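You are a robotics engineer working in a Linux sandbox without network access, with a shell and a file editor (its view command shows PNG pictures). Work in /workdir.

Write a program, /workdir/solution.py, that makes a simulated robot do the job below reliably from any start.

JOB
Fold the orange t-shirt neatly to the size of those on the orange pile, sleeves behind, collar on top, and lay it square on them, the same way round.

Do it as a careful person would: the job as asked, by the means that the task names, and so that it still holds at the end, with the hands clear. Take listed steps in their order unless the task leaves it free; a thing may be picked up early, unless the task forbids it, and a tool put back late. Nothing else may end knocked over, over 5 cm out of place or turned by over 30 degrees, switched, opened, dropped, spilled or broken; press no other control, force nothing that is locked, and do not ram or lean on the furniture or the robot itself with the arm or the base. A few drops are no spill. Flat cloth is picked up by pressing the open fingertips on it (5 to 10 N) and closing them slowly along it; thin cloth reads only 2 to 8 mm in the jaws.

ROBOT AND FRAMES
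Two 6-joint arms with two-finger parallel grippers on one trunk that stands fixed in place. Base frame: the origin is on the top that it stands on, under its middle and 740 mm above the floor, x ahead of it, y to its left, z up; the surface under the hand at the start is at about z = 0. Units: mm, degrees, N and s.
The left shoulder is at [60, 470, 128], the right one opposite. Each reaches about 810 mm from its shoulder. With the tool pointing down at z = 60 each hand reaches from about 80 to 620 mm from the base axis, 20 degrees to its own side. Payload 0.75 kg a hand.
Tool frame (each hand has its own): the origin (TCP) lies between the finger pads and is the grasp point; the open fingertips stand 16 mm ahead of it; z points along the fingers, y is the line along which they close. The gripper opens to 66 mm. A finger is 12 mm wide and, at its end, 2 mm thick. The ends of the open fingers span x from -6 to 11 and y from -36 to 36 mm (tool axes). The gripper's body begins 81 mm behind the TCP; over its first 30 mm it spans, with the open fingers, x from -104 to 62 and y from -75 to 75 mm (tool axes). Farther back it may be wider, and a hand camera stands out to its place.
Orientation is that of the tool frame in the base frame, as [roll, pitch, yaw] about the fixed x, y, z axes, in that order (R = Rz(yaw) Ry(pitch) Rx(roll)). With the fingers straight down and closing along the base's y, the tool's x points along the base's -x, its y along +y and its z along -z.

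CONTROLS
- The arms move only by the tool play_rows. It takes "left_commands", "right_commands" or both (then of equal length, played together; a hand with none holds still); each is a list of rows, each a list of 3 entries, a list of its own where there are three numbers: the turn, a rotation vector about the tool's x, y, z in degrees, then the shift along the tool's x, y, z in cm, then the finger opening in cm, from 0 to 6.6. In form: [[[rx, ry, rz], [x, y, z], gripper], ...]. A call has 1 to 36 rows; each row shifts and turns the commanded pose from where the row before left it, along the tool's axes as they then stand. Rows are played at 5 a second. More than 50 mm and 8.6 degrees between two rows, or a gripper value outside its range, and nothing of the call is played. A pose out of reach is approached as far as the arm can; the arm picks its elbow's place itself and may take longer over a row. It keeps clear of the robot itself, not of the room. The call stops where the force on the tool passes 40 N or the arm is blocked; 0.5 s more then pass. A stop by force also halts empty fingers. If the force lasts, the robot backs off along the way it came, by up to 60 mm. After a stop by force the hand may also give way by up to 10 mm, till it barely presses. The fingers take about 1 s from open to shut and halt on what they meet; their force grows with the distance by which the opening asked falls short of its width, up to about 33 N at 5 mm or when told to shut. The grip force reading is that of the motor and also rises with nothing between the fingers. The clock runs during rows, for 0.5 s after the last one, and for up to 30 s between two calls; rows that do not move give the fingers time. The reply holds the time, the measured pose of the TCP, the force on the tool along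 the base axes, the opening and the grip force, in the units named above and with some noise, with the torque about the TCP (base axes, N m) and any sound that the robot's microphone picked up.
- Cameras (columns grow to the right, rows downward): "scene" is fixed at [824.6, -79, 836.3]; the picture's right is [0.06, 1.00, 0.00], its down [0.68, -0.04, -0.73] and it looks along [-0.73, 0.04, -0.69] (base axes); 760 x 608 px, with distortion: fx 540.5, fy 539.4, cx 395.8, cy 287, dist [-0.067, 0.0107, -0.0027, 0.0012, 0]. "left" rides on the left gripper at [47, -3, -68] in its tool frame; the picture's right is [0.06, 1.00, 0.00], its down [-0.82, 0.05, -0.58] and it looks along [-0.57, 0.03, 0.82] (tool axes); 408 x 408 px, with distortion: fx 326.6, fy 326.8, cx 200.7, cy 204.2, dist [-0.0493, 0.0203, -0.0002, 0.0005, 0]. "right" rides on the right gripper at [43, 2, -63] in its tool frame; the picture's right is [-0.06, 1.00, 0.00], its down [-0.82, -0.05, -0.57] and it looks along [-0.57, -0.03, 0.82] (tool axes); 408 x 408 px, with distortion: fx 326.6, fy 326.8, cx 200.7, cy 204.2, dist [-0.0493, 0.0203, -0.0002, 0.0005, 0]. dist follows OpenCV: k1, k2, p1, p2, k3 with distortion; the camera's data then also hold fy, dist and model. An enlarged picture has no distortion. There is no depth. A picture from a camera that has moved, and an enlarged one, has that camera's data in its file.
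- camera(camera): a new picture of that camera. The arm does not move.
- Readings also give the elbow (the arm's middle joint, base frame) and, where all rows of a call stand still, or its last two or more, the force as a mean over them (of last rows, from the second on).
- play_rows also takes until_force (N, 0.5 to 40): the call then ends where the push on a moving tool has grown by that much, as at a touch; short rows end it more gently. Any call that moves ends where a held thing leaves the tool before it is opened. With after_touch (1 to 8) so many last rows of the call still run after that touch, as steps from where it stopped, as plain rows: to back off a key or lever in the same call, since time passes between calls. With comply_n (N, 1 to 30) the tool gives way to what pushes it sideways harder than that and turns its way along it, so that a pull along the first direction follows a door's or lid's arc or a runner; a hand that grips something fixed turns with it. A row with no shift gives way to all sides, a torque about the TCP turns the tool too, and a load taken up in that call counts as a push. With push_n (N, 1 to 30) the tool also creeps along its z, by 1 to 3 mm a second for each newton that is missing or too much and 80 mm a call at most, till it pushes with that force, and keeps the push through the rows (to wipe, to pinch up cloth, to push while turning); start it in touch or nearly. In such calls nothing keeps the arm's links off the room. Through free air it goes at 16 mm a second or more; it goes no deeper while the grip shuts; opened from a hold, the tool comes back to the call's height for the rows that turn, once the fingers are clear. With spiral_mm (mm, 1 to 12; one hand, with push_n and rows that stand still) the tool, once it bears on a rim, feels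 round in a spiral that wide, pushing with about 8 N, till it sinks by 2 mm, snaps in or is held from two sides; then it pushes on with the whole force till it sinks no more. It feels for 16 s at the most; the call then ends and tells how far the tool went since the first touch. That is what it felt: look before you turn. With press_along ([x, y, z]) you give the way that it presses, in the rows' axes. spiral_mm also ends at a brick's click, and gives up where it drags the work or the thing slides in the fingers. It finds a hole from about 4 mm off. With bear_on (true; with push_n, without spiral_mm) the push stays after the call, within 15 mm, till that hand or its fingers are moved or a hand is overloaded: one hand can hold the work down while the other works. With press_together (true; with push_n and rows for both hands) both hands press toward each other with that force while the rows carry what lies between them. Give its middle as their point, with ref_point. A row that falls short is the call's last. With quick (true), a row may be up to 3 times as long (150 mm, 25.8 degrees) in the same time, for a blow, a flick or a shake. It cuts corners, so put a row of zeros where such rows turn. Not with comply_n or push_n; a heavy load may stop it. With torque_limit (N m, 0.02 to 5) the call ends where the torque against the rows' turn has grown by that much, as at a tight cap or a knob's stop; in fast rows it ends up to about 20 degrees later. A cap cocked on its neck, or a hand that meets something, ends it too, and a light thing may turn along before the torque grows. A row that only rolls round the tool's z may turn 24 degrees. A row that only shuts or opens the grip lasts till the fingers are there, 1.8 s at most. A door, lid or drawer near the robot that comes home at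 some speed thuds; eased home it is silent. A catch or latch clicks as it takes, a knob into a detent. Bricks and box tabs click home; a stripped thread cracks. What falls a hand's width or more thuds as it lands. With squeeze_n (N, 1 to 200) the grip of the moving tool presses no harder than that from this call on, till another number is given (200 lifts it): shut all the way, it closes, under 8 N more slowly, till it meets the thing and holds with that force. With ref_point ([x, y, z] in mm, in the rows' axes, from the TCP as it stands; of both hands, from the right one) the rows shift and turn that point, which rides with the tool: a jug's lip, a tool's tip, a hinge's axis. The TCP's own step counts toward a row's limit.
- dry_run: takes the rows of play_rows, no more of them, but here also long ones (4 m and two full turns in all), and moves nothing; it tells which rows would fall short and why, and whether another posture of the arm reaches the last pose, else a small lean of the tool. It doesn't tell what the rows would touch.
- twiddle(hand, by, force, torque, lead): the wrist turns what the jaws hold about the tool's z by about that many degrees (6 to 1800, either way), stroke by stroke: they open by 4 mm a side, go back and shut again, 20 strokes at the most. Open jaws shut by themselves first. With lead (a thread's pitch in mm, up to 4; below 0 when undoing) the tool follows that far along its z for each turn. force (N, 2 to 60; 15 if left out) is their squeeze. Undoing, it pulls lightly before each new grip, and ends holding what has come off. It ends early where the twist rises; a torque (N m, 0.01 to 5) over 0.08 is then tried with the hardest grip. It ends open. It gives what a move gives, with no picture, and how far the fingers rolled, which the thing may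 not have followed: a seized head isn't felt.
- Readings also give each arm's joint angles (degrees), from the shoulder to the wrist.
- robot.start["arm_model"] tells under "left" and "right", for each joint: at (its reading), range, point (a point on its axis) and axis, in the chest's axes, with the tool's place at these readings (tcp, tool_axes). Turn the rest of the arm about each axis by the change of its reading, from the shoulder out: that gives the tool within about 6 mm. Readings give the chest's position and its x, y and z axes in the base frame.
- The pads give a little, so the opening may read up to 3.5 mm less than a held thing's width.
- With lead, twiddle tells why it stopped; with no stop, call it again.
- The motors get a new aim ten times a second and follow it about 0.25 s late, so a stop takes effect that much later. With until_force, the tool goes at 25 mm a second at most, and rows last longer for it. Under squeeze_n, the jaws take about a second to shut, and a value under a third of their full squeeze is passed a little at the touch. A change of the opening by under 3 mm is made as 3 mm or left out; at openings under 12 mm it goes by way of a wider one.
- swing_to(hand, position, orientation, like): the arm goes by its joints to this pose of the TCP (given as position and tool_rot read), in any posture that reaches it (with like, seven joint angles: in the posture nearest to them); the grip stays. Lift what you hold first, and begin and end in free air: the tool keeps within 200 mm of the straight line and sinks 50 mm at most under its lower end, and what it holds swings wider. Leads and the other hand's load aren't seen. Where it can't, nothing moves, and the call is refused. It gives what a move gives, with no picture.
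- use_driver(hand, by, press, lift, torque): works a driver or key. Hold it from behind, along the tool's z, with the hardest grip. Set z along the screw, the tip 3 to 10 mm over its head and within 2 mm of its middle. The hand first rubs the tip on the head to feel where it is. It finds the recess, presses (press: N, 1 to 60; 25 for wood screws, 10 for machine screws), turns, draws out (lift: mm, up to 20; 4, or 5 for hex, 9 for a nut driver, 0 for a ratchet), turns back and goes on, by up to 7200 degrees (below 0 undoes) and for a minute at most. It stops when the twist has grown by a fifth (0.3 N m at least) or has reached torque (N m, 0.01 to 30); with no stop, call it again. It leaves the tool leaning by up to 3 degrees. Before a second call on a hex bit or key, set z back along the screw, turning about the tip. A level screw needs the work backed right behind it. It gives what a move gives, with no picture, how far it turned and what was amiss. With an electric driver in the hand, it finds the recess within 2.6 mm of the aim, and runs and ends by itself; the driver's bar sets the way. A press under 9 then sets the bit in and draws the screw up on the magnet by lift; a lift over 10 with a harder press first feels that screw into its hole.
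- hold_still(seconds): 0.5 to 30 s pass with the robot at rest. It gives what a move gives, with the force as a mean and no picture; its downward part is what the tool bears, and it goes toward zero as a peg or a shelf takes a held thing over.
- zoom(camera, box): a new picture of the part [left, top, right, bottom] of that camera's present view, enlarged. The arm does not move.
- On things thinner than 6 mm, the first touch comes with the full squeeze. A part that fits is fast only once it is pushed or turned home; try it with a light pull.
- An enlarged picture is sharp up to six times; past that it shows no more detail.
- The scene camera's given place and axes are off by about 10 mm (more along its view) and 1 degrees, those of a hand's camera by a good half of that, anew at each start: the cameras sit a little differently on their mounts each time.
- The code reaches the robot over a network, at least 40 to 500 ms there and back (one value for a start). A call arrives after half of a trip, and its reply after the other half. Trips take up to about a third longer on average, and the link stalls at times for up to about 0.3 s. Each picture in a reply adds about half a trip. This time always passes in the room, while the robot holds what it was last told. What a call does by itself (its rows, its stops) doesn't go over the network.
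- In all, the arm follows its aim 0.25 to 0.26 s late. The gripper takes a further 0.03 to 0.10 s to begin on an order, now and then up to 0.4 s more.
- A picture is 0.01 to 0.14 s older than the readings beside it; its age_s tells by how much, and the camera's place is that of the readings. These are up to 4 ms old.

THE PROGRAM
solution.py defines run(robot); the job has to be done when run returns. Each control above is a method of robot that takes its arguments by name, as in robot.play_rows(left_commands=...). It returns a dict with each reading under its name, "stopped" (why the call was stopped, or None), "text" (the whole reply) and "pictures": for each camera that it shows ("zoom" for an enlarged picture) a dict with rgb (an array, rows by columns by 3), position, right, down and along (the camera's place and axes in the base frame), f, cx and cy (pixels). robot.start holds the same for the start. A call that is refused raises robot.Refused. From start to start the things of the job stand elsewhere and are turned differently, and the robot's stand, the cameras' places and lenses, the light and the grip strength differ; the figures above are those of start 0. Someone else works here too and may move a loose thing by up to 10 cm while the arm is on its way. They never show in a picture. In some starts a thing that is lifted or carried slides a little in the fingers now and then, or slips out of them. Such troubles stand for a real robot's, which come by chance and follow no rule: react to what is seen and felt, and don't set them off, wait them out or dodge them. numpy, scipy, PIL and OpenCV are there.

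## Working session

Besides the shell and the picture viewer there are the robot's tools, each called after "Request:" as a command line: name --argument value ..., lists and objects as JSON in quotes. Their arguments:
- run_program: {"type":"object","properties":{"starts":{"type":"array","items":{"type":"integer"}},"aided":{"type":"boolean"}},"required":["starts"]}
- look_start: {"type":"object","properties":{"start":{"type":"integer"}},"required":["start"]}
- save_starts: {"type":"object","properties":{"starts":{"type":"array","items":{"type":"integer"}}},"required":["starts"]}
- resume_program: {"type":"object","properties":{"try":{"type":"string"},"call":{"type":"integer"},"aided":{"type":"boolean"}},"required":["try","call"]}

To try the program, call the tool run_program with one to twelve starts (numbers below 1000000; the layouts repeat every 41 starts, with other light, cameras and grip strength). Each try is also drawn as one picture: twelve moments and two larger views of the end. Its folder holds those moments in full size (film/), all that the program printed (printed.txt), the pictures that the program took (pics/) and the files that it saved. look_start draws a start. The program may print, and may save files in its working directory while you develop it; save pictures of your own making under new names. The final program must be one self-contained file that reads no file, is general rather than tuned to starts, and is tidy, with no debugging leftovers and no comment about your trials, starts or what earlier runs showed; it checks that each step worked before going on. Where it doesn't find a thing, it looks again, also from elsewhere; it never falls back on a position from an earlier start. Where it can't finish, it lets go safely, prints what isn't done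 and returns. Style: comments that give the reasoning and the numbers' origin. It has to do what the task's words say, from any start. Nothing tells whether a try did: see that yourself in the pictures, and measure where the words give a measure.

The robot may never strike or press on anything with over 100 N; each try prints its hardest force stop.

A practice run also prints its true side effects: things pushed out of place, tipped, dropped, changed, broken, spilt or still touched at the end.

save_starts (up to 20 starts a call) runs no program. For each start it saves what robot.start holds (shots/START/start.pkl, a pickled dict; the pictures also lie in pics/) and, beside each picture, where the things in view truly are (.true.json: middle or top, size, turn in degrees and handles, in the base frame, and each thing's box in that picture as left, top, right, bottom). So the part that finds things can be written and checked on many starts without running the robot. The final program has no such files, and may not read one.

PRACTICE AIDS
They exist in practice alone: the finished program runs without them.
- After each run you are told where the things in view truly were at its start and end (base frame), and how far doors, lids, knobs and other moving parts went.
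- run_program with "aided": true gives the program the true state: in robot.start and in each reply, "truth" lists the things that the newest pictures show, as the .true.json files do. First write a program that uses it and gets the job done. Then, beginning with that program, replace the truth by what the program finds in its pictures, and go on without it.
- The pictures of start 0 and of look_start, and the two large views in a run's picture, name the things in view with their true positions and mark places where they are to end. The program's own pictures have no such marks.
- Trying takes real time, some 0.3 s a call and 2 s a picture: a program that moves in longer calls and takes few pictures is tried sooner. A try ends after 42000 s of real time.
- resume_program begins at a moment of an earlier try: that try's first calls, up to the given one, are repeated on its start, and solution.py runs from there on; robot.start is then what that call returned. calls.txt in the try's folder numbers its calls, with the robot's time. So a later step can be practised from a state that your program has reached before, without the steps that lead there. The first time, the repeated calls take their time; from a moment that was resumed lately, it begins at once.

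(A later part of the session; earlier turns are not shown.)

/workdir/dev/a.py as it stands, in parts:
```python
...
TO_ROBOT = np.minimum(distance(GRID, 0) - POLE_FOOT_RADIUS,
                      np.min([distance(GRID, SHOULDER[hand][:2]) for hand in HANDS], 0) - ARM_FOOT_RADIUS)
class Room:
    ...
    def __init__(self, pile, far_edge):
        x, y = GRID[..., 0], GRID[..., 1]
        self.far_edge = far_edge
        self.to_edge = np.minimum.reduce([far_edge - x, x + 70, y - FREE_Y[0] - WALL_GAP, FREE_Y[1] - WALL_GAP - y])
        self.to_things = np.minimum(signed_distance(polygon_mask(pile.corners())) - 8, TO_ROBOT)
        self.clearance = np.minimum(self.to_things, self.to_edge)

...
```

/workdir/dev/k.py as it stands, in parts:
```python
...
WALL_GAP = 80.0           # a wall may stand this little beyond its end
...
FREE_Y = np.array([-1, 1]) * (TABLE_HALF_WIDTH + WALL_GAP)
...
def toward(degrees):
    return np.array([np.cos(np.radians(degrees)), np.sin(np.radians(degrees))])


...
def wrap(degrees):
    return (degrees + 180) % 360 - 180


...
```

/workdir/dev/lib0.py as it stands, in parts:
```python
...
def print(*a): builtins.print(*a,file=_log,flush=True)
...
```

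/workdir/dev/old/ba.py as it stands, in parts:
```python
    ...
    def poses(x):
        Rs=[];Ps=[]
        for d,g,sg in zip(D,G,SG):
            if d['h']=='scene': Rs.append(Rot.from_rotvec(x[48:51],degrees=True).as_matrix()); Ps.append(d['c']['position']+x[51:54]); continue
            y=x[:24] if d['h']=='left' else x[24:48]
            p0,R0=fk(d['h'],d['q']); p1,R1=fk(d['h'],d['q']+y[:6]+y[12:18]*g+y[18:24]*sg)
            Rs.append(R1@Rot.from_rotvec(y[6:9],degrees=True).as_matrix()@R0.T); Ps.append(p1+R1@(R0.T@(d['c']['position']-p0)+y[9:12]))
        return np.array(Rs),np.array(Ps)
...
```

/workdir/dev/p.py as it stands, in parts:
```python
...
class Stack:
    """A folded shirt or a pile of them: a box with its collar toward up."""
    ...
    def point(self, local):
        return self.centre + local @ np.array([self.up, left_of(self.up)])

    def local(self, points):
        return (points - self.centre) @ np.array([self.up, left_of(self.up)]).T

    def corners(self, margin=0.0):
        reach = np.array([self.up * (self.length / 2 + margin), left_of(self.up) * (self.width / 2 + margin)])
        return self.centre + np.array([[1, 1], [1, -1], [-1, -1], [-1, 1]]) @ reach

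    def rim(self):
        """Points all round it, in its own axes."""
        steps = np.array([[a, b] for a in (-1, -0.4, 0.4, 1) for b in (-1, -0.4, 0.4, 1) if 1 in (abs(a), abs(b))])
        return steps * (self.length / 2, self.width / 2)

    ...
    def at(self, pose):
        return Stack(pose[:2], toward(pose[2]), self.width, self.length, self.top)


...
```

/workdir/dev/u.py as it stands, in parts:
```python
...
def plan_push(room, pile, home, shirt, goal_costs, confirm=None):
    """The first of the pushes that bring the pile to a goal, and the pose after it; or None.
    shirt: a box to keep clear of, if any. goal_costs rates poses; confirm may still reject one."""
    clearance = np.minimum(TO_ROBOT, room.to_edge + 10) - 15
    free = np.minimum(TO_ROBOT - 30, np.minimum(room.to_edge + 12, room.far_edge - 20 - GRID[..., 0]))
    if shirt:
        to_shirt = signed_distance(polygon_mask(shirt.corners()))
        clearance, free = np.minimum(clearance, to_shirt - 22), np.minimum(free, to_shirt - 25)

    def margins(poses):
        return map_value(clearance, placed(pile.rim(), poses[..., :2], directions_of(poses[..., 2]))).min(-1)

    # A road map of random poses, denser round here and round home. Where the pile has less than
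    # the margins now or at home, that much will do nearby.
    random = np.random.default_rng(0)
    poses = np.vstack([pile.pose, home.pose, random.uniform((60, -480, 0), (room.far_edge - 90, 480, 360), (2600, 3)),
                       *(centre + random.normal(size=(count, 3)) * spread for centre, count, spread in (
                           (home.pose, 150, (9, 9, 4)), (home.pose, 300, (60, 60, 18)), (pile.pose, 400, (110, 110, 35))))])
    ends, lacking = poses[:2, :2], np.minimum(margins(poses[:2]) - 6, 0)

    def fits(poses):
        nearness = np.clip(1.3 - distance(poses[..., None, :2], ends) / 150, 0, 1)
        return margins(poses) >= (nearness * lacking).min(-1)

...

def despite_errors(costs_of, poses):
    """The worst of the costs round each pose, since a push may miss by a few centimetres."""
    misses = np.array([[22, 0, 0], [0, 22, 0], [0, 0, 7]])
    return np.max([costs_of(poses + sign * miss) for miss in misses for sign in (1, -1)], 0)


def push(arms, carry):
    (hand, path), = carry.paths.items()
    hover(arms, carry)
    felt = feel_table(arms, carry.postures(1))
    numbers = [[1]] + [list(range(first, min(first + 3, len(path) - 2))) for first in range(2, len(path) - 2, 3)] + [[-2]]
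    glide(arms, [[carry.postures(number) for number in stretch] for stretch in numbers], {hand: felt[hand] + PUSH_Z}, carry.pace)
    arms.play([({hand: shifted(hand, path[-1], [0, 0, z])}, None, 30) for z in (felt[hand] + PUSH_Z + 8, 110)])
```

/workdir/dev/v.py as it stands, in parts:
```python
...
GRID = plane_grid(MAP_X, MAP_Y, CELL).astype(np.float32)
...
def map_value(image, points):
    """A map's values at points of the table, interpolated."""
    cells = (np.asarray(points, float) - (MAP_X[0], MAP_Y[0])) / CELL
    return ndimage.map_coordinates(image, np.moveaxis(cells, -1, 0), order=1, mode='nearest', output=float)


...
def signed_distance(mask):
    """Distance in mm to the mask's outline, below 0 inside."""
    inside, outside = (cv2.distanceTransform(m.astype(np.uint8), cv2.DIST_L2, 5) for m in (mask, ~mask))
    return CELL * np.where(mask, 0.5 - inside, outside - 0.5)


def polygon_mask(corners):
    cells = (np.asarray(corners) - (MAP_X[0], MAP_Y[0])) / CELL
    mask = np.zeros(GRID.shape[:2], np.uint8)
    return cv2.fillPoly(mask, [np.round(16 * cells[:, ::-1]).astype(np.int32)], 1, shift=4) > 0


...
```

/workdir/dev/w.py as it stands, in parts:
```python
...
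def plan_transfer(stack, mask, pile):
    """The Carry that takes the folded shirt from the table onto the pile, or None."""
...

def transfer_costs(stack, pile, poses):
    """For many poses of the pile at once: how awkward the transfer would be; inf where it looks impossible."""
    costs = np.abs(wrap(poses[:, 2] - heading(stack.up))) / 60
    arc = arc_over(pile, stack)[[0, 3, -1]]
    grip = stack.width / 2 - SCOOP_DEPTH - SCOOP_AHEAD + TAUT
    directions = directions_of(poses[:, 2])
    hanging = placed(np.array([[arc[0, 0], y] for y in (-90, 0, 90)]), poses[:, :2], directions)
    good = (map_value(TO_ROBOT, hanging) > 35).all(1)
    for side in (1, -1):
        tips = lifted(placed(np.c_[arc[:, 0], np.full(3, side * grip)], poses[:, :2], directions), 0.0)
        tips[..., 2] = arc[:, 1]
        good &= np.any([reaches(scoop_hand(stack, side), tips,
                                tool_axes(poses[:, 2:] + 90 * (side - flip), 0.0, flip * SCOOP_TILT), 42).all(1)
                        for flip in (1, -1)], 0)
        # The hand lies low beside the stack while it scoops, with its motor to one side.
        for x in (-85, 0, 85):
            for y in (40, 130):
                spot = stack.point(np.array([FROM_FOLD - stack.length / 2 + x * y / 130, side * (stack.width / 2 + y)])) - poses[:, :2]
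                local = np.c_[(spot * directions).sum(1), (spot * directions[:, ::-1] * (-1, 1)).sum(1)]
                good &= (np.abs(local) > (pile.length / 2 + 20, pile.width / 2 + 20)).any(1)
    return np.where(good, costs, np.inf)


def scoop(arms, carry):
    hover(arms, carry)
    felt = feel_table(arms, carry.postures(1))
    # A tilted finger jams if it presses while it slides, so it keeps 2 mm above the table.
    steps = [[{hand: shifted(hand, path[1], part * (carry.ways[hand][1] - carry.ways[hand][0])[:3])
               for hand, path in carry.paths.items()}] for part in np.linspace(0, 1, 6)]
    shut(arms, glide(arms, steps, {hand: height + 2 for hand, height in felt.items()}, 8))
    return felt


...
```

```bash
cd /workdir/dev; cat m.py; cat t16.py; cat t18.py; cat d.py; cat layouts.py; cat build.sh
```

```text
# ---------------------------------------------------------------------------
# The job
# ---------------------------------------------------------------------------

PILE_TOP = 42.0
FOLDED_Z, FOLDED_TOP = 15.0, 55.0  # the height of a folded shirt's outline, and of its top
FLAT_ENOUGH = 24.0                 # mm of flaws that the folds hide
HOME_MM, HOME_DEGREES = 20.0, 9.0  # the pile is back in its place; well inside what the job allows
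PILE_SPARE = 220.0                 # the table goes on this far beyond the middle of a pile


class GiveUp(Exception):
    """The job cannot be finished."""


class Misfolded(Exception):
    """The shirt has to be spread anew."""


class Job:
    def __init__(self, robot):
        self.arms = Arms(robot)
        self.eyes = Eyes(robot, self.arms)
        self.folds = Folds()
        self.pile = self.room = self.far_edge = None
        self.home = None               # where the pile lay before it was first pushed
        self.table = self.mask = None  # the newest map of the shirt, and where it covers the table
        self.grips_left = 40
        self.looks = 0  #D

    # --- Finding things

    def survey(self):
        """A map of all the table in front of the robot."""
        x, y = GRID[..., 0], GRID[..., 1]
        front = (x > 0) & (x < 700) & (np.abs(y) < 520) & (TO_ROBOT > 30)
        self.park()
        table = TableMap([self.eyes.take('scene')], z=FEATURE_Z)
        return self.eyes.fill(table, lambda seen: front | grown(seen.orange, 30), 8)

    def calibrate(self):
        table = self.survey()
        centres = [middle_of(mask) for mask in pieces(table.orange, neck=35)]
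        views = list(table.views)
        for hand in HANDS:
            self.arms.go_park(other(hand))
            views += self.eyes.varied_views(hand, centres, 9, 0)
        pairs = matched_rays(views, centres)
        errors, gaps = fit_errors(views, pairs)
        log('calibrated', len(gaps), np.median(gaps), errors)  #D
        self.eyes.errors = errors
        self.arms.offset = {hand: errors[hand][:6] for hand in HANDS}
        views = [view.correct(errors) for view in views]
        pile, others = find_pile(TableMap(views, z=FEATURE_Z))
        self.far_edge = TableMap(views, z=0.0).far_edge()
        pile.top = PILE_TOP
        self.set_pile(pile)
        return outline(others[0])

    def set_pile(self, pile):
        if self.home is None:
            FREE_Y[:] = np.percentile([*FREE_Y, pile.centre[1] + np.sign(pile.centre[1]) * (PILE_SPARE + WALL_GAP)], [0, 100])
        self.pile, self.room = pile, Room(pile, self.far_edge)
        log('pile', pile.pose, '%.0f x %.0f' % (pile.width, pile.length), 'edge', self.far_edge, self.true_pile())  #D

    def true_pile(self):  #D
        return [np.array([*t['centre'][:2], wrap(t['yaw'] + 90.0)]) for t in self.arms.reply.get('truth', []) if 'folded' in t['name']]  #D

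    def see_stack(self, expected, z):
        """The map and the mask of the stack that is nearest to where it is expected."""
        near = polygon_mask(expected.corners(margin=30))
        off_shirt = ~grown(self.mask, 8)
        self.park()
        table = TableMap(z=z)
        for region in (near, self.room.to_edge > 0):
            self.eyes.fill(table, lambda seen: (region | grown(seen.orange & off_shirt, 20)) & (TO_ROBOT > 20), 4)
            found = [mask for mask in pieces(table.orange & off_shirt, neck=35) if squareness(mask) > 0.7]
            if found:
                self.note('pile', table, centre=expected.centre)  #D
                return table, min(found, key=lambda mask: distance(middle_of(mask), expected.centre))
        raise GiveUp('the pile is not to be seen')

    def measure_pile(self, expected):
        """Finds the pile anew, from straight above."""
        table, mask = self.see_stack(expected, expected.top * 0.75)
        shown = print_place(table, mask)
        seen = Stack.around(mask, shown[1] if shown else expected.up, expected.top)
        log('  seen', seen.pose, '%.0f x %.0f' % (seen.width, seen.length), 'expected', expected.pose)  #D
        self.set_pile(seen if self.home is None else expected.at(seen.pose))

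    def park(self):
        for hand in HANDS:
            self.arms.go_park(hand)

    def note(self, tag, table, **more):  #D
        self.looks += 1  #D
        dump('look%02d' % self.looks, dict(views=[v.__dict__ for v in table.views], pile=self.pile.__dict__, home=self.home and self.home.__dict__, free=FREE_Y, edge=self.far_edge, errors=self.eyes.errors, truth=self.arms.reply.get('truth'), commanded=self.arms.commanded, clock=self.arms.reply['clock'], marks=getattr(self, 'marks', []), tag=tag, z=table.z, **more))  #D
        log('LOOK', self.looks, tag, len(table.views), 't', self.arms.reply['clock'], time.strftime('%H:%M'), [(t['centre'], t.get('top_z'), t.get('lies_open')) for t in self.arms.reply.get('truth', []) if 'neck' in t])  #D

    def look(self, expected, z=CLOTH_Z):
        """Maps the shirt, which is expected round these points of the table."""
        near = grown(hull_of(expected), 20)
        off_pile = ~polygon_mask(self.pile.corners(margin=14))
        free = (self.room.to_things > 10) & (self.room.to_edge > -40)
        self.park()
        table = TableMap(z=z, pile=self.pile)
        for region in (near, free):
            self.eyes.fill(table, lambda seen: free & (region | grown(seen.orange & off_pile, 30)), 6)
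            if found := pieces(table.orange & off_pile):
                self.table, self.mask = table, found[0]
                self.note(getattr(self, 'tag', ''), table)  #D
                return
        raise GiveUp('the shirt is not to be seen')

    # --- Handling

    def attempt(self, moves, carry):
        """Runs moves, which grip, carry and let go; lets go whatever happens. Tells whether all went as planned."""
        self.grips_left -= 1
        if self.grips_left < 0:
            raise GiveUp('too many tries')
        log('CARRY', self.tag, '%.2f' % carry.strain, {h: (w[0, :4], w[-1, :4]) for h, w in carry.ways.items()})  #D
        self.marks = [w[i, :2] for w in carry.ways.values() for i in (0, -1)]  #D
        try:
            moves(self.arms, carry)
            return True
        except Blocked as trouble:
            log('BLOCKED', trouble)  #D
            release(self.arms, list(carry.paths), min(carry.opening - 16, 40))
            return False

    def carry_out(self, carry, z=CLOTH_Z):
        """Pinches, carries, lets go and looks."""
        done = self.attempt(pinch_and_carry, carry)
        self.look(carry.footprint if done and carry.footprint is not None else outline(self.mask), z)
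        return done

    # --- The pile

    def slide_pile(self, arrived, goal_costs, confirm=None, most=10):
        """Pushes the pile, and looks after each push, until arrived(pile). Tells whether it did."""
        for _ in range(most):
            if arrived(self.pile):
                return True
            if self.home is None:
                self.measure_pile(self.pile)
                self.home = self.pile
            t0 = time.time()  #D
            planned = plan_push(self.room, self.pile, self.home, box_round(self.mask), goal_costs, confirm)
            log('PUSH', planned and planned[1], planned and list(planned[0].paths), '%.1f s' % (time.time() - t0))  #D
            if planned is None:
                return False
            try:
                push(self.arms, planned[0])
            except Blocked as trouble:
                log('BLOCKED', trouble)  #D
                release(self.arms, list(planned[0].paths), FULLY_OPEN)
            self.measure_pile(self.pile.at(planned[1]))
        return arrived(self.pile)

    def make_room(self):
        """Slides the pile off the place where the shirt is to lie flat."""
        to_shirt = signed_distance(hull_of(fold_place(self.room).unfolded(PATTERN)))

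        def gaps(poses):
            return map_value(to_shirt, placed(self.pile.rim(), poses[..., :2], directions_of(poses[..., 2]))).min(-1)

        def goal_costs(poses):
            return np.where(gaps(poses) > 42, distance(poses[:, :2], self.home.centre) / 300, np.inf)

        self.slide_pile(lambda pile: gaps(pile.pose) > 14, goal_costs, most=6)

    def return_pile(self):
        def misses(poses):
            return np.maximum(distance(poses[..., :2], self.home.centre) / HOME_MM,
                              np.abs(wrap(poses[..., 2] - self.home.pose[2])) / HOME_DEGREES)

        return self.home is None or self.slide_pile(lambda pile: misses(pile.pose) < 1,
                                                    lambda poses: np.where(misses(poses) < 0.8, misses(poses), np.inf), most=14)

    # --- Spreading

    def spread(self):
        """Lays the shirt out until it is flat, front down and where it can be folded. Returns how it lies."""
        last, kinds = None, []
        while True:
            self.make_room()
            marks = [middle_of(mark) if area(mark) > least else None
                     for mark, least in zip(print_marks(self.table, self.mask), (400, 150))]
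            kind = kinds[-1] if kinds else None
            if kind == 'hem':
                place = fold_place(self.room)
                flat = tracked(fit_lie(self.mask, [[*place.origin, place.angle]]), self.mask, (1, -1))
                log('  flat? flaws %.0f' % flaws(flat, self.mask), flat.unfolded(np.zeros(2)), flat.angle, marks)  #D
                if marks[0] is not None:
                    last.side = -last.side
                elif flaws(flat, self.mask) < FLAT_ENOUGH:
                    return flat
            # What has been tried again and again is left out, so that the shirt gets hung up anew.
            worn = {each for each, most in (('hem', 3), ('across', 3), ('cuffs', 3), ('ends', 4), ('missed', 3))
                    if kinds.count(each) >= most}
            carry = None
            if not worn:
                lie = self.folds.lie(self.mask)
                front = facing(lie, marks, kind == 'cuffs' or kind in ('hem', 'across'))
                log('  area %.0f match %.2f front %d marks %s' % (area(self.mask) / 1000, lie.match, front, marks))  #D
                if kind in ('hem', 'across'):
                    carry = self.lay_by_hem(self.hem_again(last), last.side)
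                if not carry and lie.match > 0.84:
                    carry = self.lay_by_fit(lie, front)
                if not carry and kinds:
                    carry = self.lay_by_ends()
            if not carry:
                carry, kinds = self.hang(last if kind == 'hang' else None), []
            self.tag = carry.kind  #D
            kinds.append(carry.kind if self.carry_out(carry) else 'missed')
            last = carry

    def hem_again(self, last):
        """The grips at the hem's corners, which the last lay has left on top and in front; None if they are not there."""
        grips = []
        for released, opposite in zip(last.released, last.released[::-1]):
            outward = unit(last.direction + unit(released - opposite))
            corner = corner_near(self.mask, released + 24 * outward, outward)
            if distance(corner, released) > 70:
                return None
            grips.append(corner - 24 * outward)
        return grips

    def lay_by_hem(self, grips, side):
        """side: toward which side of the grips' line the hands must lead for the front to end down."""
        if grips is None:
            return None
        lays = Lays(grips, 2 * HEM_GRIP[1] + 6, HEM_DROP, (side,))
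        return named('hem', lays.onto(fold_place(self.room))) or named('across', lays.crosswise(self.room))

    def lay_by_fit(self, lie, front):
        """The hem's corners make the shirt flat; the cuffs, or a corner and the far cuff, bring them out."""
        def grips(*corners):
            if all(lie.is_free(mirrored(corner, side)) for corner, _, side in corners):
                return [corner_grip(lie, self.mask, mirrored(corner, side), mirrored(grip, side)) for corner, grip, side in corners]
            return None

        carry = self.lay_by_hem(grips((HEM, HEM_GRIP, 1), (HEM, HEM_GRIP, -1)), front)
        # On a shirt that is nearly flat the cuffs lie tucked under.
        if area(self.mask) > 0.8 * area(PATTERN_DISTANCE < 0):
            return carry
        if not carry and (cuffs := grips((CUFF_TOP, CUFF_GRIP, 1), (CUFF_TOP, CUFF_GRIP, -1))):
            carry = named('cuffs', Lays(cuffs, 2 * CUFF_GRIP[1], CUFF_DROP, (-front,)).anywhere(self.room, by_cuffs=True))
        for side in (1, -1):
            if not carry and (ends := grips((HEM, HEM_GRIP, side), (CUFF_TOP, CUFF_GRIP, -side))):
                carry = named('ends', Lays(ends, 480.0, ENDS_DROP).anywhere(self.room))
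        return carry

    def lay_by_ends(self):
        """Laid in a line, the shirt has a hem corner at one end and the far cuff at the other."""
        ends = farthest_pair(self.mask)
        if distance(*ends) < 455 or area(self.mask) > 0.8 * area(PATTERN_DISTANCE < 0):
            return None
        grips = [tip_near(self.mask, end)[0] for end in ends]
        apart_now = distance(*grips)
        return named('ends', Lays(grips, max(min(apart_now + 35, 485), apart_now + 5), ENDS_DROP).anywhere(self.room))

    def hang(self, last):
        """Hangs the shirt up by what stands out most; after such a lay that is the end that trailed."""
        points = outline(self.mask)[::4]
        away_from = next(iter(last.ways.values()))[-1, :2] if last else middle_of(self.mask)
        tried = []
        for point in points[np.argsort(-distance(points, away_from))]:
            if all(distance(point, earlier) > 50 for earlier in tried):
                tried.append(point)
                if carry := plan_line(self.room, *tip_near(self.mask, point)):
                    return named('hang', carry)
        raise GiveUp('the shirt is out of reach')

    # --- Folding

    def fold_side(self, lie, side, open_sides, shift):
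        """Folds one side onto the back, shift farther out than usual. Returns the Lie, which may have moved."""
        def line_at(x):
            return self.pile.width / 2 + SIDE_SPARE + shift - HEM_TAPER * (SLEEVE_X - x) / (SLEEVE_X - HEM_BITE)

        for _ in range(5):
            corner = lie.unfolded(np.array([120.0, side * min(side_edges(lie, self.mask, side, [120])[0] - 25, 130)]))
            hem_x = 120 - edge_at(self.mask, corner, -lie.up) + HEM_BITE
            stations = np.r_[np.arange(hem_x - 12, 235, 12), np.arange(245.0, 385, 12)]
            over = side_edges(lie, self.mask, side, stations) - line_at(stations) - np.where(stations < 150, 8, 0)
            log('  side', side, 'hem_x %.0f' % hem_x, lie.unfolded(np.zeros(2)), '%.1f' % lie.angle, 'over', over.round())  #D
            grips = []
            for part, usual in ((stations < 240, hem_x), (stations > 240, SLEEVE_X)):
                if over[part].max() > STICKS_OUT:
                    x = usual if np.interp(usual, stations, over) > 0.6 * over[part].max() else stations[part][over[part].argmax()]
                    reach = side_edges(lie, self.mask, side, [x])[0]
                    # A small flap springs back unless it is taken well over.
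                    grips.append((x, reach, min(2 * line_at(x) + SIDE_LOOP - max(reach, HEM[1] * (reach > 130)), reach - 65)))
            if not grips:
                return lie
            carry = plan_side_fold(lie, side, grips) or plan_side_fold(lie, side, grips[-1:])
            if carry is None:
                break
            self.tag = 'side%+d' % side  #D
            log('  grips', np.array(grips))  #D
            self.carry_out(carry)
            lie = tracked(lie, self.mask, open_sides)
        raise Misfolded

    def fold(self, lie):
        """Folds both sides onto the back and the collar's half over the hem. Returns the folded shirt."""
        # A fold draws the shirt toward its side, so the side that is nearer to the middle goes first.
        first = -1 if lie.unfolded(np.zeros(2))[1] > 0 else 1
        lie = self.fold_side(lie, first, (-first,), 0.0)
        narrow = self.pile.width / 2 + SIDE_SPARE - side_edges(lie, self.mask, first, [250, 300, 350]).mean()
        lie = self.fold_side(lie, -first, (), np.clip(0.7 * narrow, -10, 10))
        for _ in range(3):
            lie = along_strip(lie, self.mask)
            feet = [lie.unfolded(np.array([200.0, side * SHOULDER_Y])) for side in (1, -1)]
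            lengths = [edge_at(self.mask, foot, lie.up) for foot in feet]
            log('  shoulders', lengths, lie.unfolded(np.zeros(2)), lie.angle, [side_edges(lie, self.mask, s, [50, 120, 190, 250, 300, 350, 390]) for s in (1, -1)])  #D
            carry = min(lengths) > 185 and plan_cross_fold(
                lie, [foot + length * lie.up for foot, length in zip(feet, lengths)], self.pile.length)
            if not carry:
                break
            self.tag = 'cross'  #D
            carry.footprint = folded_at(lie, self.pile).corners()
            if self.carry_out(carry, FOLDED_Z):
                return self.folded_shirt()
        raise Misfolded

    def folded_shirt(self):
        stack = printed_stack(self.table, self.mask)
        if stack is None:
            raise Misfolded
        sticks_out = (np.abs(stack.local(outline(self.mask))) - (stack.length / 2, stack.width / 2)).max()
        log('  folded %.0f x %.0f sticks %.0f square %.2f' % (stack.width, stack.length, sticks_out, squareness(self.mask)), stack.pose, 'print', stack.local(print_place(self.table, self.mask)[0]))  #D
        stack.top = FOLDED_TOP
        return stack

    # --- Onto the pile

    def put_on_pile(self, stack):
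        def planned(pile):
            return plan_transfer(stack, self.mask, pile)

        self.measure_pile(self.pile)
        if not self.slide_pile(planned, partial(despite_errors, partial(transfer_costs, stack, self.pile)), planned):
            raise GiveUp('the pile cannot be brought within reach')
        self.tag = 'transfer'  #D
        if not self.attempt(transfer, planned(self.pile)):
            raise Misfolded
        self.mask = np.zeros_like(self.mask)
        under = self.pile
        self.pile = self.pile.at(self.pile.pose)
        self.pile.top += FOLDED_TOP
        self.home = self.home or under
        self.measure_pile(self.pile)
        log('  LAID off', under.local(self.pile.centre), '%.1f' % wrap(self.pile.pose[2] - under.pose[2]))  #D

    def run(self):
        self.look(self.calibrate())
        try:
            self.put_on_pile(self.fold(self.spread()))
        except Misfolded:
            log('MISFOLDED')  #D
        finally:
            log('  HOME', self.return_pile(), self.home and self.home.pose, self.pile.pose)  #D


SIDE_SPARE = 4.0
STICKS_OUT = 14.0


def named(kind, carry):
    if carry:
        carry.kind = kind
    return carry


def run(robot):
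    job = Job(robot)
    job.grips_left = 14  #D
    try:
        job.run()
    except GiveUp as reason:
        log('GIVE UP', reason)  #D
        print('Not done:', reason)
    job.park()
# offline pile logistics on all layouts, with push errors
import os,json
os.environ['MODS']='k.py v.py c.py y.py p.py s.py a.py g.py f.py u.py w.py m.py'
exec(open('/workdir/dev/d.py').read())
exec(open('/workdir/dev/layouts.py').read())
from multiprocessing import Pool
FX=.39 if len(sys.argv)>7 or len(sys.argv)==1 else .75
def one(s):
    global push
    push_reach.cache_clear(); FREE_Y[:]=[-620,620]; rng=np.random.default_rng(s)
    class F: start=pickle.load(open(f'/workdir/shots/{s}/start.pkl','rb'))
    job=Job.__new__(Job); job.arms=Arms(F); job.home=None; job.far_edge=EDGES[s]
    x,y,a=PILES[s]; job.set_pile(Stack(np.array([x,y],float),toward(a+90.),184,226,42.))
    T=json.load(open(f'/workdir/shots/{s}/pics/000_scene.true.json'))['things']
    heap=[t for t in T if 'neck' in t][0]; job.mask=grown(hull_of(np.array(heap['corners'])[:,:2]),12); heapmask=job.mask
    im=np.full(GRID.shape[:2]+(3,),255,np.uint8); im[TO_ROBOT<0]=0; im[job.room.to_edge<0]=200; im[job.mask]=(255,200,150); im=show(im)
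    trail=[]; col=[(0,160,0)]
    def fake_push(arms,c):
        (h,w),=c.ways.items(); cv2.polylines(im,[np.int32(px(w[:,:2]))],False,col[0],3); trail.append(h[0])
    push=fake_push
    def measure(e):
        d=distance(e.centre,job.pile.centre)
        job.set_pile(e.at(e.pose+rng.normal(size=3)*np.array([1,1,.3])*(3+d*.05)*(d>0)))
        cv2.polylines(im,[np.int32(px(job.pile.corners()))],True,col[0],1)
    job.measure_pile=measure; t=time.time()
    cv2.polylines(im,[np.int32(px(job.pile.corners()))],True,(0,0,0),3)
    job.make_room(); trail.append('|')
    job.mask=hull_of(np.array([[200,-330],[200,200],[350,200],[350,-330]])*[1,np.sign(y)]); job.make_room(); trail.append('|')
    st=folded_at(fold_place(job.room),job.pile); st.top=55; st.length=233; job.mask=polygon_mask(st.corners())
    cv2.polylines(im,[np.int32(px(st.corners()))],True,(255,120,0),2); col[0]=(0,0,255)
    planned=lambda pile: plan_transfer(st,job.mask,pile)
    ok=job.slide_pile(planned, partial(despite_errors, partial(transfer_costs, st, job.pile)), planned); trail.append('|' if ok else 'X')
    stop=job.pile.pose.round()
    job.mask=np.zeros_like(job.mask); job.pile=job.pile.at(job.pile.pose); job.pile.top=97; col[0]=(255,0,0)
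    trail.append('' if job.return_pile() else 'X')
    txt='%d %s'%(s,''.join(trail)); print(txt,stop,'%.0fs'%(time.time()-t),flush=True)
    im=cv2.resize(im[40:460,20:700],None,fx=FX,fy=FX,interpolation=cv2.INTER_AREA); cv2.putText(im,txt,(3,12),0,.45,(200,0,200),1)
    return im
save('/tmp/a.png',tile(Pool(2).map(one,[int(a) for a in sys.argv[1:]] or list(PILES),1),6 if FX<.5 else 3))
import os
os.environ['MODS']='k.py v.py c.py y.py p.py s.py a.py g.py f.py u.py w.py'
exec(open('/workdir/dev/d.py').read())
from multiprocessing import Pool
pile=Stack(np.array([300.,300]),toward(170),184,226,42)
st=Stack(np.array([float(sys.argv[1]),0]),toward(180),189,233,55); mask=polygon_mask(st.corners())
def one(a):
    im=np.full(GRID.shape[:2]+(3,),255,np.uint8); im[TO_ROBOT<0]=0; im[mask]=(255,200,150); im=show(im)
    P=np.array([[x,y,a] for x in range(120,560,30) for y in range(-400,420,30)],float)
    c=transfer_costs(st,pile,P); to=signed_distance(mask)
    for p,cc in zip(P,c):
        if map_value(np.minimum(to,TO_ROBOT),pile.at(p).point(pile.rim())).min()<15: continue
        t=plan_transfer(st,mask,pile.at(p)) if np.isfinite(cc) or (p[0]+p[1])%60<30 else None
        cv2.circle(im,ipx(p[:2]),6,(0,0,255) if np.isfinite(cc) else (200,200,200),1)
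        if t: cv2.circle(im,ipx(p[:2]),4,(0,200,0) if t.strain<.2 else (255,0,0),-1)
    im=im[90:400,110:610].copy(); cv2.putText(im,str(a),(3,16),0,.6,(200,0,200),2); return im
save('/tmp/a.png',tile(Pool(2).map(one,[180,160,140,120,100,80],1),3))
# offline helpers
import sys,os
os.chdir('/tmp')
exec(''.join(open('/workdir/dev/'+f).read() for f in os.environ.get('MODS','k.py v.py c.py y.py p.py s.py a.py g.py f.py z.py').split()))
sys.path.insert(0,'/workdir/dev')
from vis0 import tile,save
def mkview(d):
    v=View.__new__(View); v.__dict__.update(d); return v
def show(im):
    "map image -> picture with +x up, +y left"
    im=np.asarray(im)
    if im.dtype==bool: im=im*255
    im=np.clip(im,0,255).astype(np.uint8)
    if im.ndim==2: im=np.dstack([im]*3)
    return np.ascontiguousarray(im[::-1,::-1])
def px(p):
    p=np.asarray(p,float); return np.stack([GRID.shape[1]-1-(p[...,1]-MAP_Y[0])/CELL,GRID.shape[0]-1-(p[...,0]-MAP_X[0])/CELL],-1)
def ipx(p): return tuple(int(round(v)) for v in px(p))
PILES={0:(106,-209,-59),1:(314,391,84),2:(310,346,61),3:(304,364,63),4:(396,338,90),5:(225,249,93),6:(161,-274,-107),7:(172,-184,-78),8:(309,410,102),9:(421,399,97),11:(316,475,63),12:(191,-237,-120),13:(408,428,95),14:(243,215,87),16:(375,286,85),17:(305,309,116),18:(330,406,88),19:(148,-205,-62),20:(329,546,77),21:(373,440,87),22:(264,105,78),23:(247,206,63),25:(146,-199,-92),27:(215,-248,-78),29:(415,465,92),30:(246,280,118),32:(322,357,68),33:(180,-186,-78),34:(179,-252,-110),35:(207,-169,-59),36:(422,390,94),37:(332,338,87),38:(177,-272,-119),39:(222,-189,-73)}
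EDGES={0:634,1:597,2:585,3:602,4:582,5:560,6:640,7:622,8:492,9:578,11:590,12:640,13:574,14:466,16:590,17:590,18:594,19:674,20:562,21:590,22:430,23:450,25:690,27:650,29:590,30:438,32:610,33:675,34:660,35:632,36:604,37:590,38:626,39:616}
def room_of(s):
    x,y,a=PILES[s]; FREE_Y[:]=[-620,620]
    return Room(Stack(np.array([x,y],float),toward(a+90.),186.,226.,42.),EDGES[s])
PILES.update({10:(347,398,114),15:(364,445,90),24:(33,215,119),26:(230,-66,-63),28:(291,338,118),31:(319,436,119)})
EDGES.update({10:540,15:584,24:292,26:632,28:596,31:542,14:478,16:540,20:542,23:538,29:594,5:540,22:440})
PILES=dict(sorted(PILES.items()))
#!/bin/bash
# usage: build.sh files...   (concatenates into solution.py)
cd /workdir/dev; cat "$@" > ../solution.py; python -m py_compile ../solution.py && wc -l ../solution.py
```

```bash
cd /workdir/dev; cat > t18.py <<'EOF'
import os
os.environ['MODS']='k.py v.py c.py y.py p.py s.py a.py g.py f.py u.py w.py'
exec(open('/workdir/dev/d.py').read())
from multiprocessing import Pool
pile=Stack(np.array([300.,300]),toward(170),184,226,42)
st=Stack(np.array([float(sys.argv[1]),0]),toward(180),189,233,55); mask=polygon_mask(st.corners())
to=signed_distance(mask)
def one(a):
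    out='heading %d\n'%a
    for x in range(560,330,-20):
        out+='%d '%x
        for y in range(360,-1,-30):
            p=np.array([x,y,a],float)
            if map_value(np.minimum(to,TO_ROBOT),pile.at(p).point(pile.rim())).min()<10: out+='  x'; continue
            t=plan_transfer(st,mask,pile.at(p))
            out+='%3d'%min(99,t.strain*100) if t else '  .'
        out+='\n'
    return out.split('\n')
R=Pool(2).map(one,[120,140,160,180,200,220],1)
for k in (0,3):
    for l in zip(*R[k:k+3]): print('  |'.join(s.ljust(44) for s in l))
EOF
OMP_NUM_THREADS=1 timeout 570 python t18.py 190
```

```text
heading 120                                   |heading 140                                   |heading 160                                 
560   .  .  .  .  .  .  .  .  .  .  .  .  .   |560   .  .  .  .  .  .  .  .  .  .  .  .  .   |560   .  .  .  .  .  . 17 13 15 14 14 18  . 
540   .  .  .  .  .  .  .  .  .  .  .  .  .   |540   .  .  .  .  .  .  .  .  .  .  .  .  .   |540   .  .  .  .  .  . 12 10 11 11 14 14 18 
520   .  .  .  .  .  .  .  .  .  .  .  .  .   |520   .  .  .  .  . 21 22 22 23  .  .  .  .   |520   .  .  .  .  . 14  9  8  9  9 11 11 14 
500   .  .  .  .  .  .  .  .  .  .  .  .  .   |500   .  .  .  .  . 17 19 19 20 22  .  .  .   |500   .  .  .  . 15 10  8  8  8  8  9  9 11 
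480   .  .  .  .  .  .  .  .  .  .  .  .  .   |480   .  .  .  .  . 15 15 16 19 19 24  .  .   |480   .  .  .  . 12 10  8  8  8  7  8  7  9 
460   .  .  .  .  .  .  . 28  .  .  .  .  .   |460   .  .  .  . 14 12 13 15 17  x  x  x  x   |460   .  .  .  . 10  9  9  8  8  8  7  7  7 
440   .  .  .  .  .  .  . 24 26  .  .  x  x   |440   .  .  .  . 13 13 13 14 15  x  x  x  x   |440   .  .  . 12 10  9  9  x  x  x  x  x  x 
420   .  .  .  .  .  . 20 21 22  .  .  x  x   |420   .  .  .  .  .  .  .  . 15  x  x  x  x   |420   .  .  . 11  9  9  9  x  x  x  x  x  x 
400   .  .  .  .  .  .  .  .  .  x  x  x  x   |400   .  .  .  .  .  .  .  .  x  x  x  x  x   |400   .  .  .  .  .  .  .  x  x  x  x  x  x 
380   .  .  .  .  .  .  .  .  .  x  x  x  x   |380   .  .  .  .  .  .  .  .  x  x  x  x  x   |380   .  .  .  .  .  .  .  x  x  x  x  x  x 
360   .  .  .  .  .  .  x  x  x  x  x  x  x   |360   .  .  .  .  .  .  .  .  x  x  x  x  x   |360   .  .  .  .  .  .  .  x  x  x  x  x  x 
340   .  .  .  .  .  x  x  x  x  x  x  x  x   |340   .  .  .  .  .  .  x  x  x  x  x  x  x   |340   .  .  .  .  .  .  .  x  x  x  x  x  x 
                                              |                                              |                                            
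heading 180                                   |heading 200                                   |heading 220                                 
560   .  .  .  .  .  .  .  . 18 14 11  9 10   |560   .  .  .  .  .  .  .  .  .  .  .  .  .   |560   .  .  .  .  .  .  .  .  .  .  .  .  . 
540   .  .  .  .  .  .  . 18 15 11  9  7  8   |540   .  .  .  .  .  .  .  .  .  .  . 19 18   |540   .  .  .  .  .  .  .  .  .  .  .  .  . 
520   .  .  .  .  .  .  . 15 11  9  7  7  7   |520   .  .  .  .  .  .  .  .  .  . 19 15 14   |520   .  .  .  .  .  .  .  .  .  .  .  .  . 
500   .  .  .  .  .  . 15 12  9  7  7  7  7   |500   .  .  .  .  .  .  .  .  . 19 15 14 11   |500   .  .  .  .  .  .  .  .  .  .  .  .  . 
480   .  .  .  .  . 18 12  9  7  7  7  7  7   |480   .  .  .  .  .  .  .  . 19 15 12 11  9   |480   .  .  .  .  .  .  .  .  .  .  .  .  . 
460   .  .  .  .  . 15  9  7  7  7  7  7  7   |460   .  .  .  .  .  .  . 19 15 12 11  9  7   |460   .  .  .  .  .  .  .  .  .  x  x  x  x 
440   .  .  .  . 17 10  9  7  7  7  7  7  7   |440   .  .  .  .  .  .  . 18 12 11  9  x  x   |440   .  .  .  .  .  .  .  .  .  x  x  x  x 
420   .  .  .  . 12  8  x  x  x  x  x  x  x   |420   .  .  .  .  .  . 19 14 11  x  x  x  x   |420   .  .  .  .  .  .  .  .  x  x  x  x  x 
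400   .  .  . 17 10  7  x  x  x  x  x  x  x   |400   .  .  .  .  .  .  .  x  x  x  x  x  x   |400   .  .  .  .  .  .  .  .  x  x  x  x  x 
380   .  .  .  .  .  .  x  x  x  x  x  x  x   |380   .  .  .  .  .  x  x  x  x  x  x  x  x   |380   .  .  .  .  .  .  .  .  x  x  x  x  x 
360   .  .  .  .  .  .  x  x  x  x  x  x  x   |360   .  .  .  .  .  x  x  x  x  x  x  x  x   |360   .  .  .  .  .  .  x  x  x  x  x  x  x 
340   .  .  .  .  .  .  x  x  x  x  x  x  x   |340   .  .  .  .  .  x  x  x  x  x  x  x  x   |340   .  .  .  .  x  x  x  x  x  x  x  x  x 
                                              |                                              |                                            
```

```bash
cd /workdir/dev; python - <<'EOF'
import re
w=open('w.py').read()
a=w.index('def transfer_costs'); b=w.index('def scoop(')
w=w[:a]+'''def transfer_costs(stack, pile, poses):
    """For many poses of the pile: below 1 where both hands reach it, even if a push should miss by
    a few centimetres, else inf. That is just behind the fold, since the hands need the room at the sides."""
    gap = -stack.local(poses[:, :2])[:, 0] - (stack.length + pile.length) / 2
    # Off the middle, the far arm reaches best when the collar points outward a little.
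    askew = wrap(poses[:, 2] - 180 + 0.11 * poses[:, 1])
    costs = np.max(np.abs([(gap - 45) / 30, poses[:, 1] / 190, askew / 16]), 0)
    return np.where(costs < 1, costs, np.inf)


'''+w[b:]
open('w.py','w').write(w)
u=open('u.py').read()
a=u.index('def despite_errors'); b=u.index('def push(arms')
u=u[:a]+u[b:]
u=u.replace('''    clearance = np.minimum(TO_ROBOT, room.to_edge + 10) - 15
''','''    # On a short table the pile may stand out over the far edge a little.
    overhang = np.clip(0.6 * (590 - room.far_edge), -8, 50)
    clearance = np.minimum.reduce([TO_ROBOT - 15, room.to_ends - 5, room.far_edge + overhang - GRID[..., 0]])
''').replace("free = np.minimum(TO_ROBOT - 30, np.minimum(room.to_edge + 12, room.far_edge - 20 - GRID[..., 0]))","free = np.minimum.reduce([TO_ROBOT - 30, room.to_ends + 12, room.far_edge - 20 - GRID[..., 0]])").replace("(room.far_edge - 90, 480, 360)","(room.far_edge + overhang - 95, 480, 360)")
open('u.py','w').write(u)
a=open('a.py').read()
a=a.replace('''        self.to_edge = np.minimum.reduce([far_edge - x, x + 70, y - FREE_Y[0] - WALL_GAP, FREE_Y[1] - WALL_GAP - y])
''','''        self.to_ends = np.minimum.reduce([x + 70, y - FREE_Y[0] - WALL_GAP, FREE_Y[1] - WALL_GAP - y])
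        self.to_edge = np.minimum(far_edge - x, self.to_ends)
''')
open('a.py','w').write(a)
m=open('m.py').read()
m=m.replace("partial(despite_errors, partial(transfer_costs, stack, self.pile))","partial(transfer_costs, stack, self.pile)")
open('m.py','w').write(m)
t=open('t16.py').read()
t=t.replace("partial(despite_errors, partial(transfer_costs, st, job.pile))","partial(transfer_costs, st, job.pile)")
open('t16.py','w').write(t)
EOF
rm -f /tmp/log.txt; OMP_NUM_THREADS=1 timeout 570 python t16.py 2>&1 | sort -n | paste - - | column -t
```

```text
bash: column: command not found
```

```bash
cd /workdir/dev; rm -f /tmp/log.txt; OMP_NUM_THREADS=1 timeout 570 python t16.py 2>&1 | sort -n | paste - - 
```

```text
0 rrrrll|rr|rrrrrrr|rrlllrrrr [ 474. -129. -148.] 17s	1 ||lll|lrrl [ 458.   57. -180.] 8s
2 l||Xl [320. 416. 164.] 3s	3 l||lXll [246. 244. 166.] 5s
4 |l|Xl [ 396.  390. -165.] 3s	5 ll||l|lrr [ 432.  187. -170.] 6s
6 rr||rXrllrr [ 469. -190.   22.] 10s	7 rrr||XX [ 480. -401.  -94.] 5s
8 ||ll|lrrl [ 399.   66. -179.] 6s	9 ||X [ 421.  399. -173.] 1s
10 ||l|lrrlll [439.  52. 178.] 9s	11 ||X [316. 475. 153.] 1s
12 rr||rrrrrrrrrrXrrr [ 393. -237. -137.] 11s	13 ||X [ 408.  428. -175.] 1s
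14 lll||XX [323. 433. 178.] 3s	15 ||X [364. 445. 180.] 1s
16 ll||l|lrl [420.  59. 172.] 6s	17 ll||Xll [ 343.  385. -164.] 5s
18 ||llll|llrl [ 466.   98. -176.] 8s	19 rlr||XX [ 332. -403.   -5.] 6s
20 ||ll|lrrll [425.  48. 175.] 7s	21 ||X [373. 440. 177.] 1s
22 lrl||XX [338. 411. 180.] 4s	23 ll||ll|lrr [430.  73. 176.] 8s
24 ||X [  33.  215. -151.] 1s	25 rlr||XX [ 378. -402.    1.] 6s
26 rlr||rrrrrrrrrXrrlrrl [ 491. -299. -107.] 21s	27 rr||Xrr [ 368. -399.   10.] 7s
28 ||ll|lrrll [ 453.   33. -180.] 8s	29 ||ll|rlrl [ 459.   56. -179.] 7s
30 lll||Xll [ 335.  373. -178.] 3s	31 ||l|rlll [412.  74. 179.] 6s
32 l||lll|lrlrl [478.  60. 176.] 10s	33 rr||rr|X [542. -45. 176.] 6s
34 rr||rrrrrrrrrr|rrlr [ 493. -212. -159.] 14s	35 rlr||rrrrrrrrr|rlrlrrrr [ 437.  -84. -170.] 22s
36 ||l|llrrrl [452.  79. 178.] 10s	37 l||Xl [ 332.  405. -167.] 3s
38 rr||rrrrrrrrrr|rlrr [ 500. -162. -148.] 11s	39 rrr||Xrrr [ 461. -382.   13.] 11s
```

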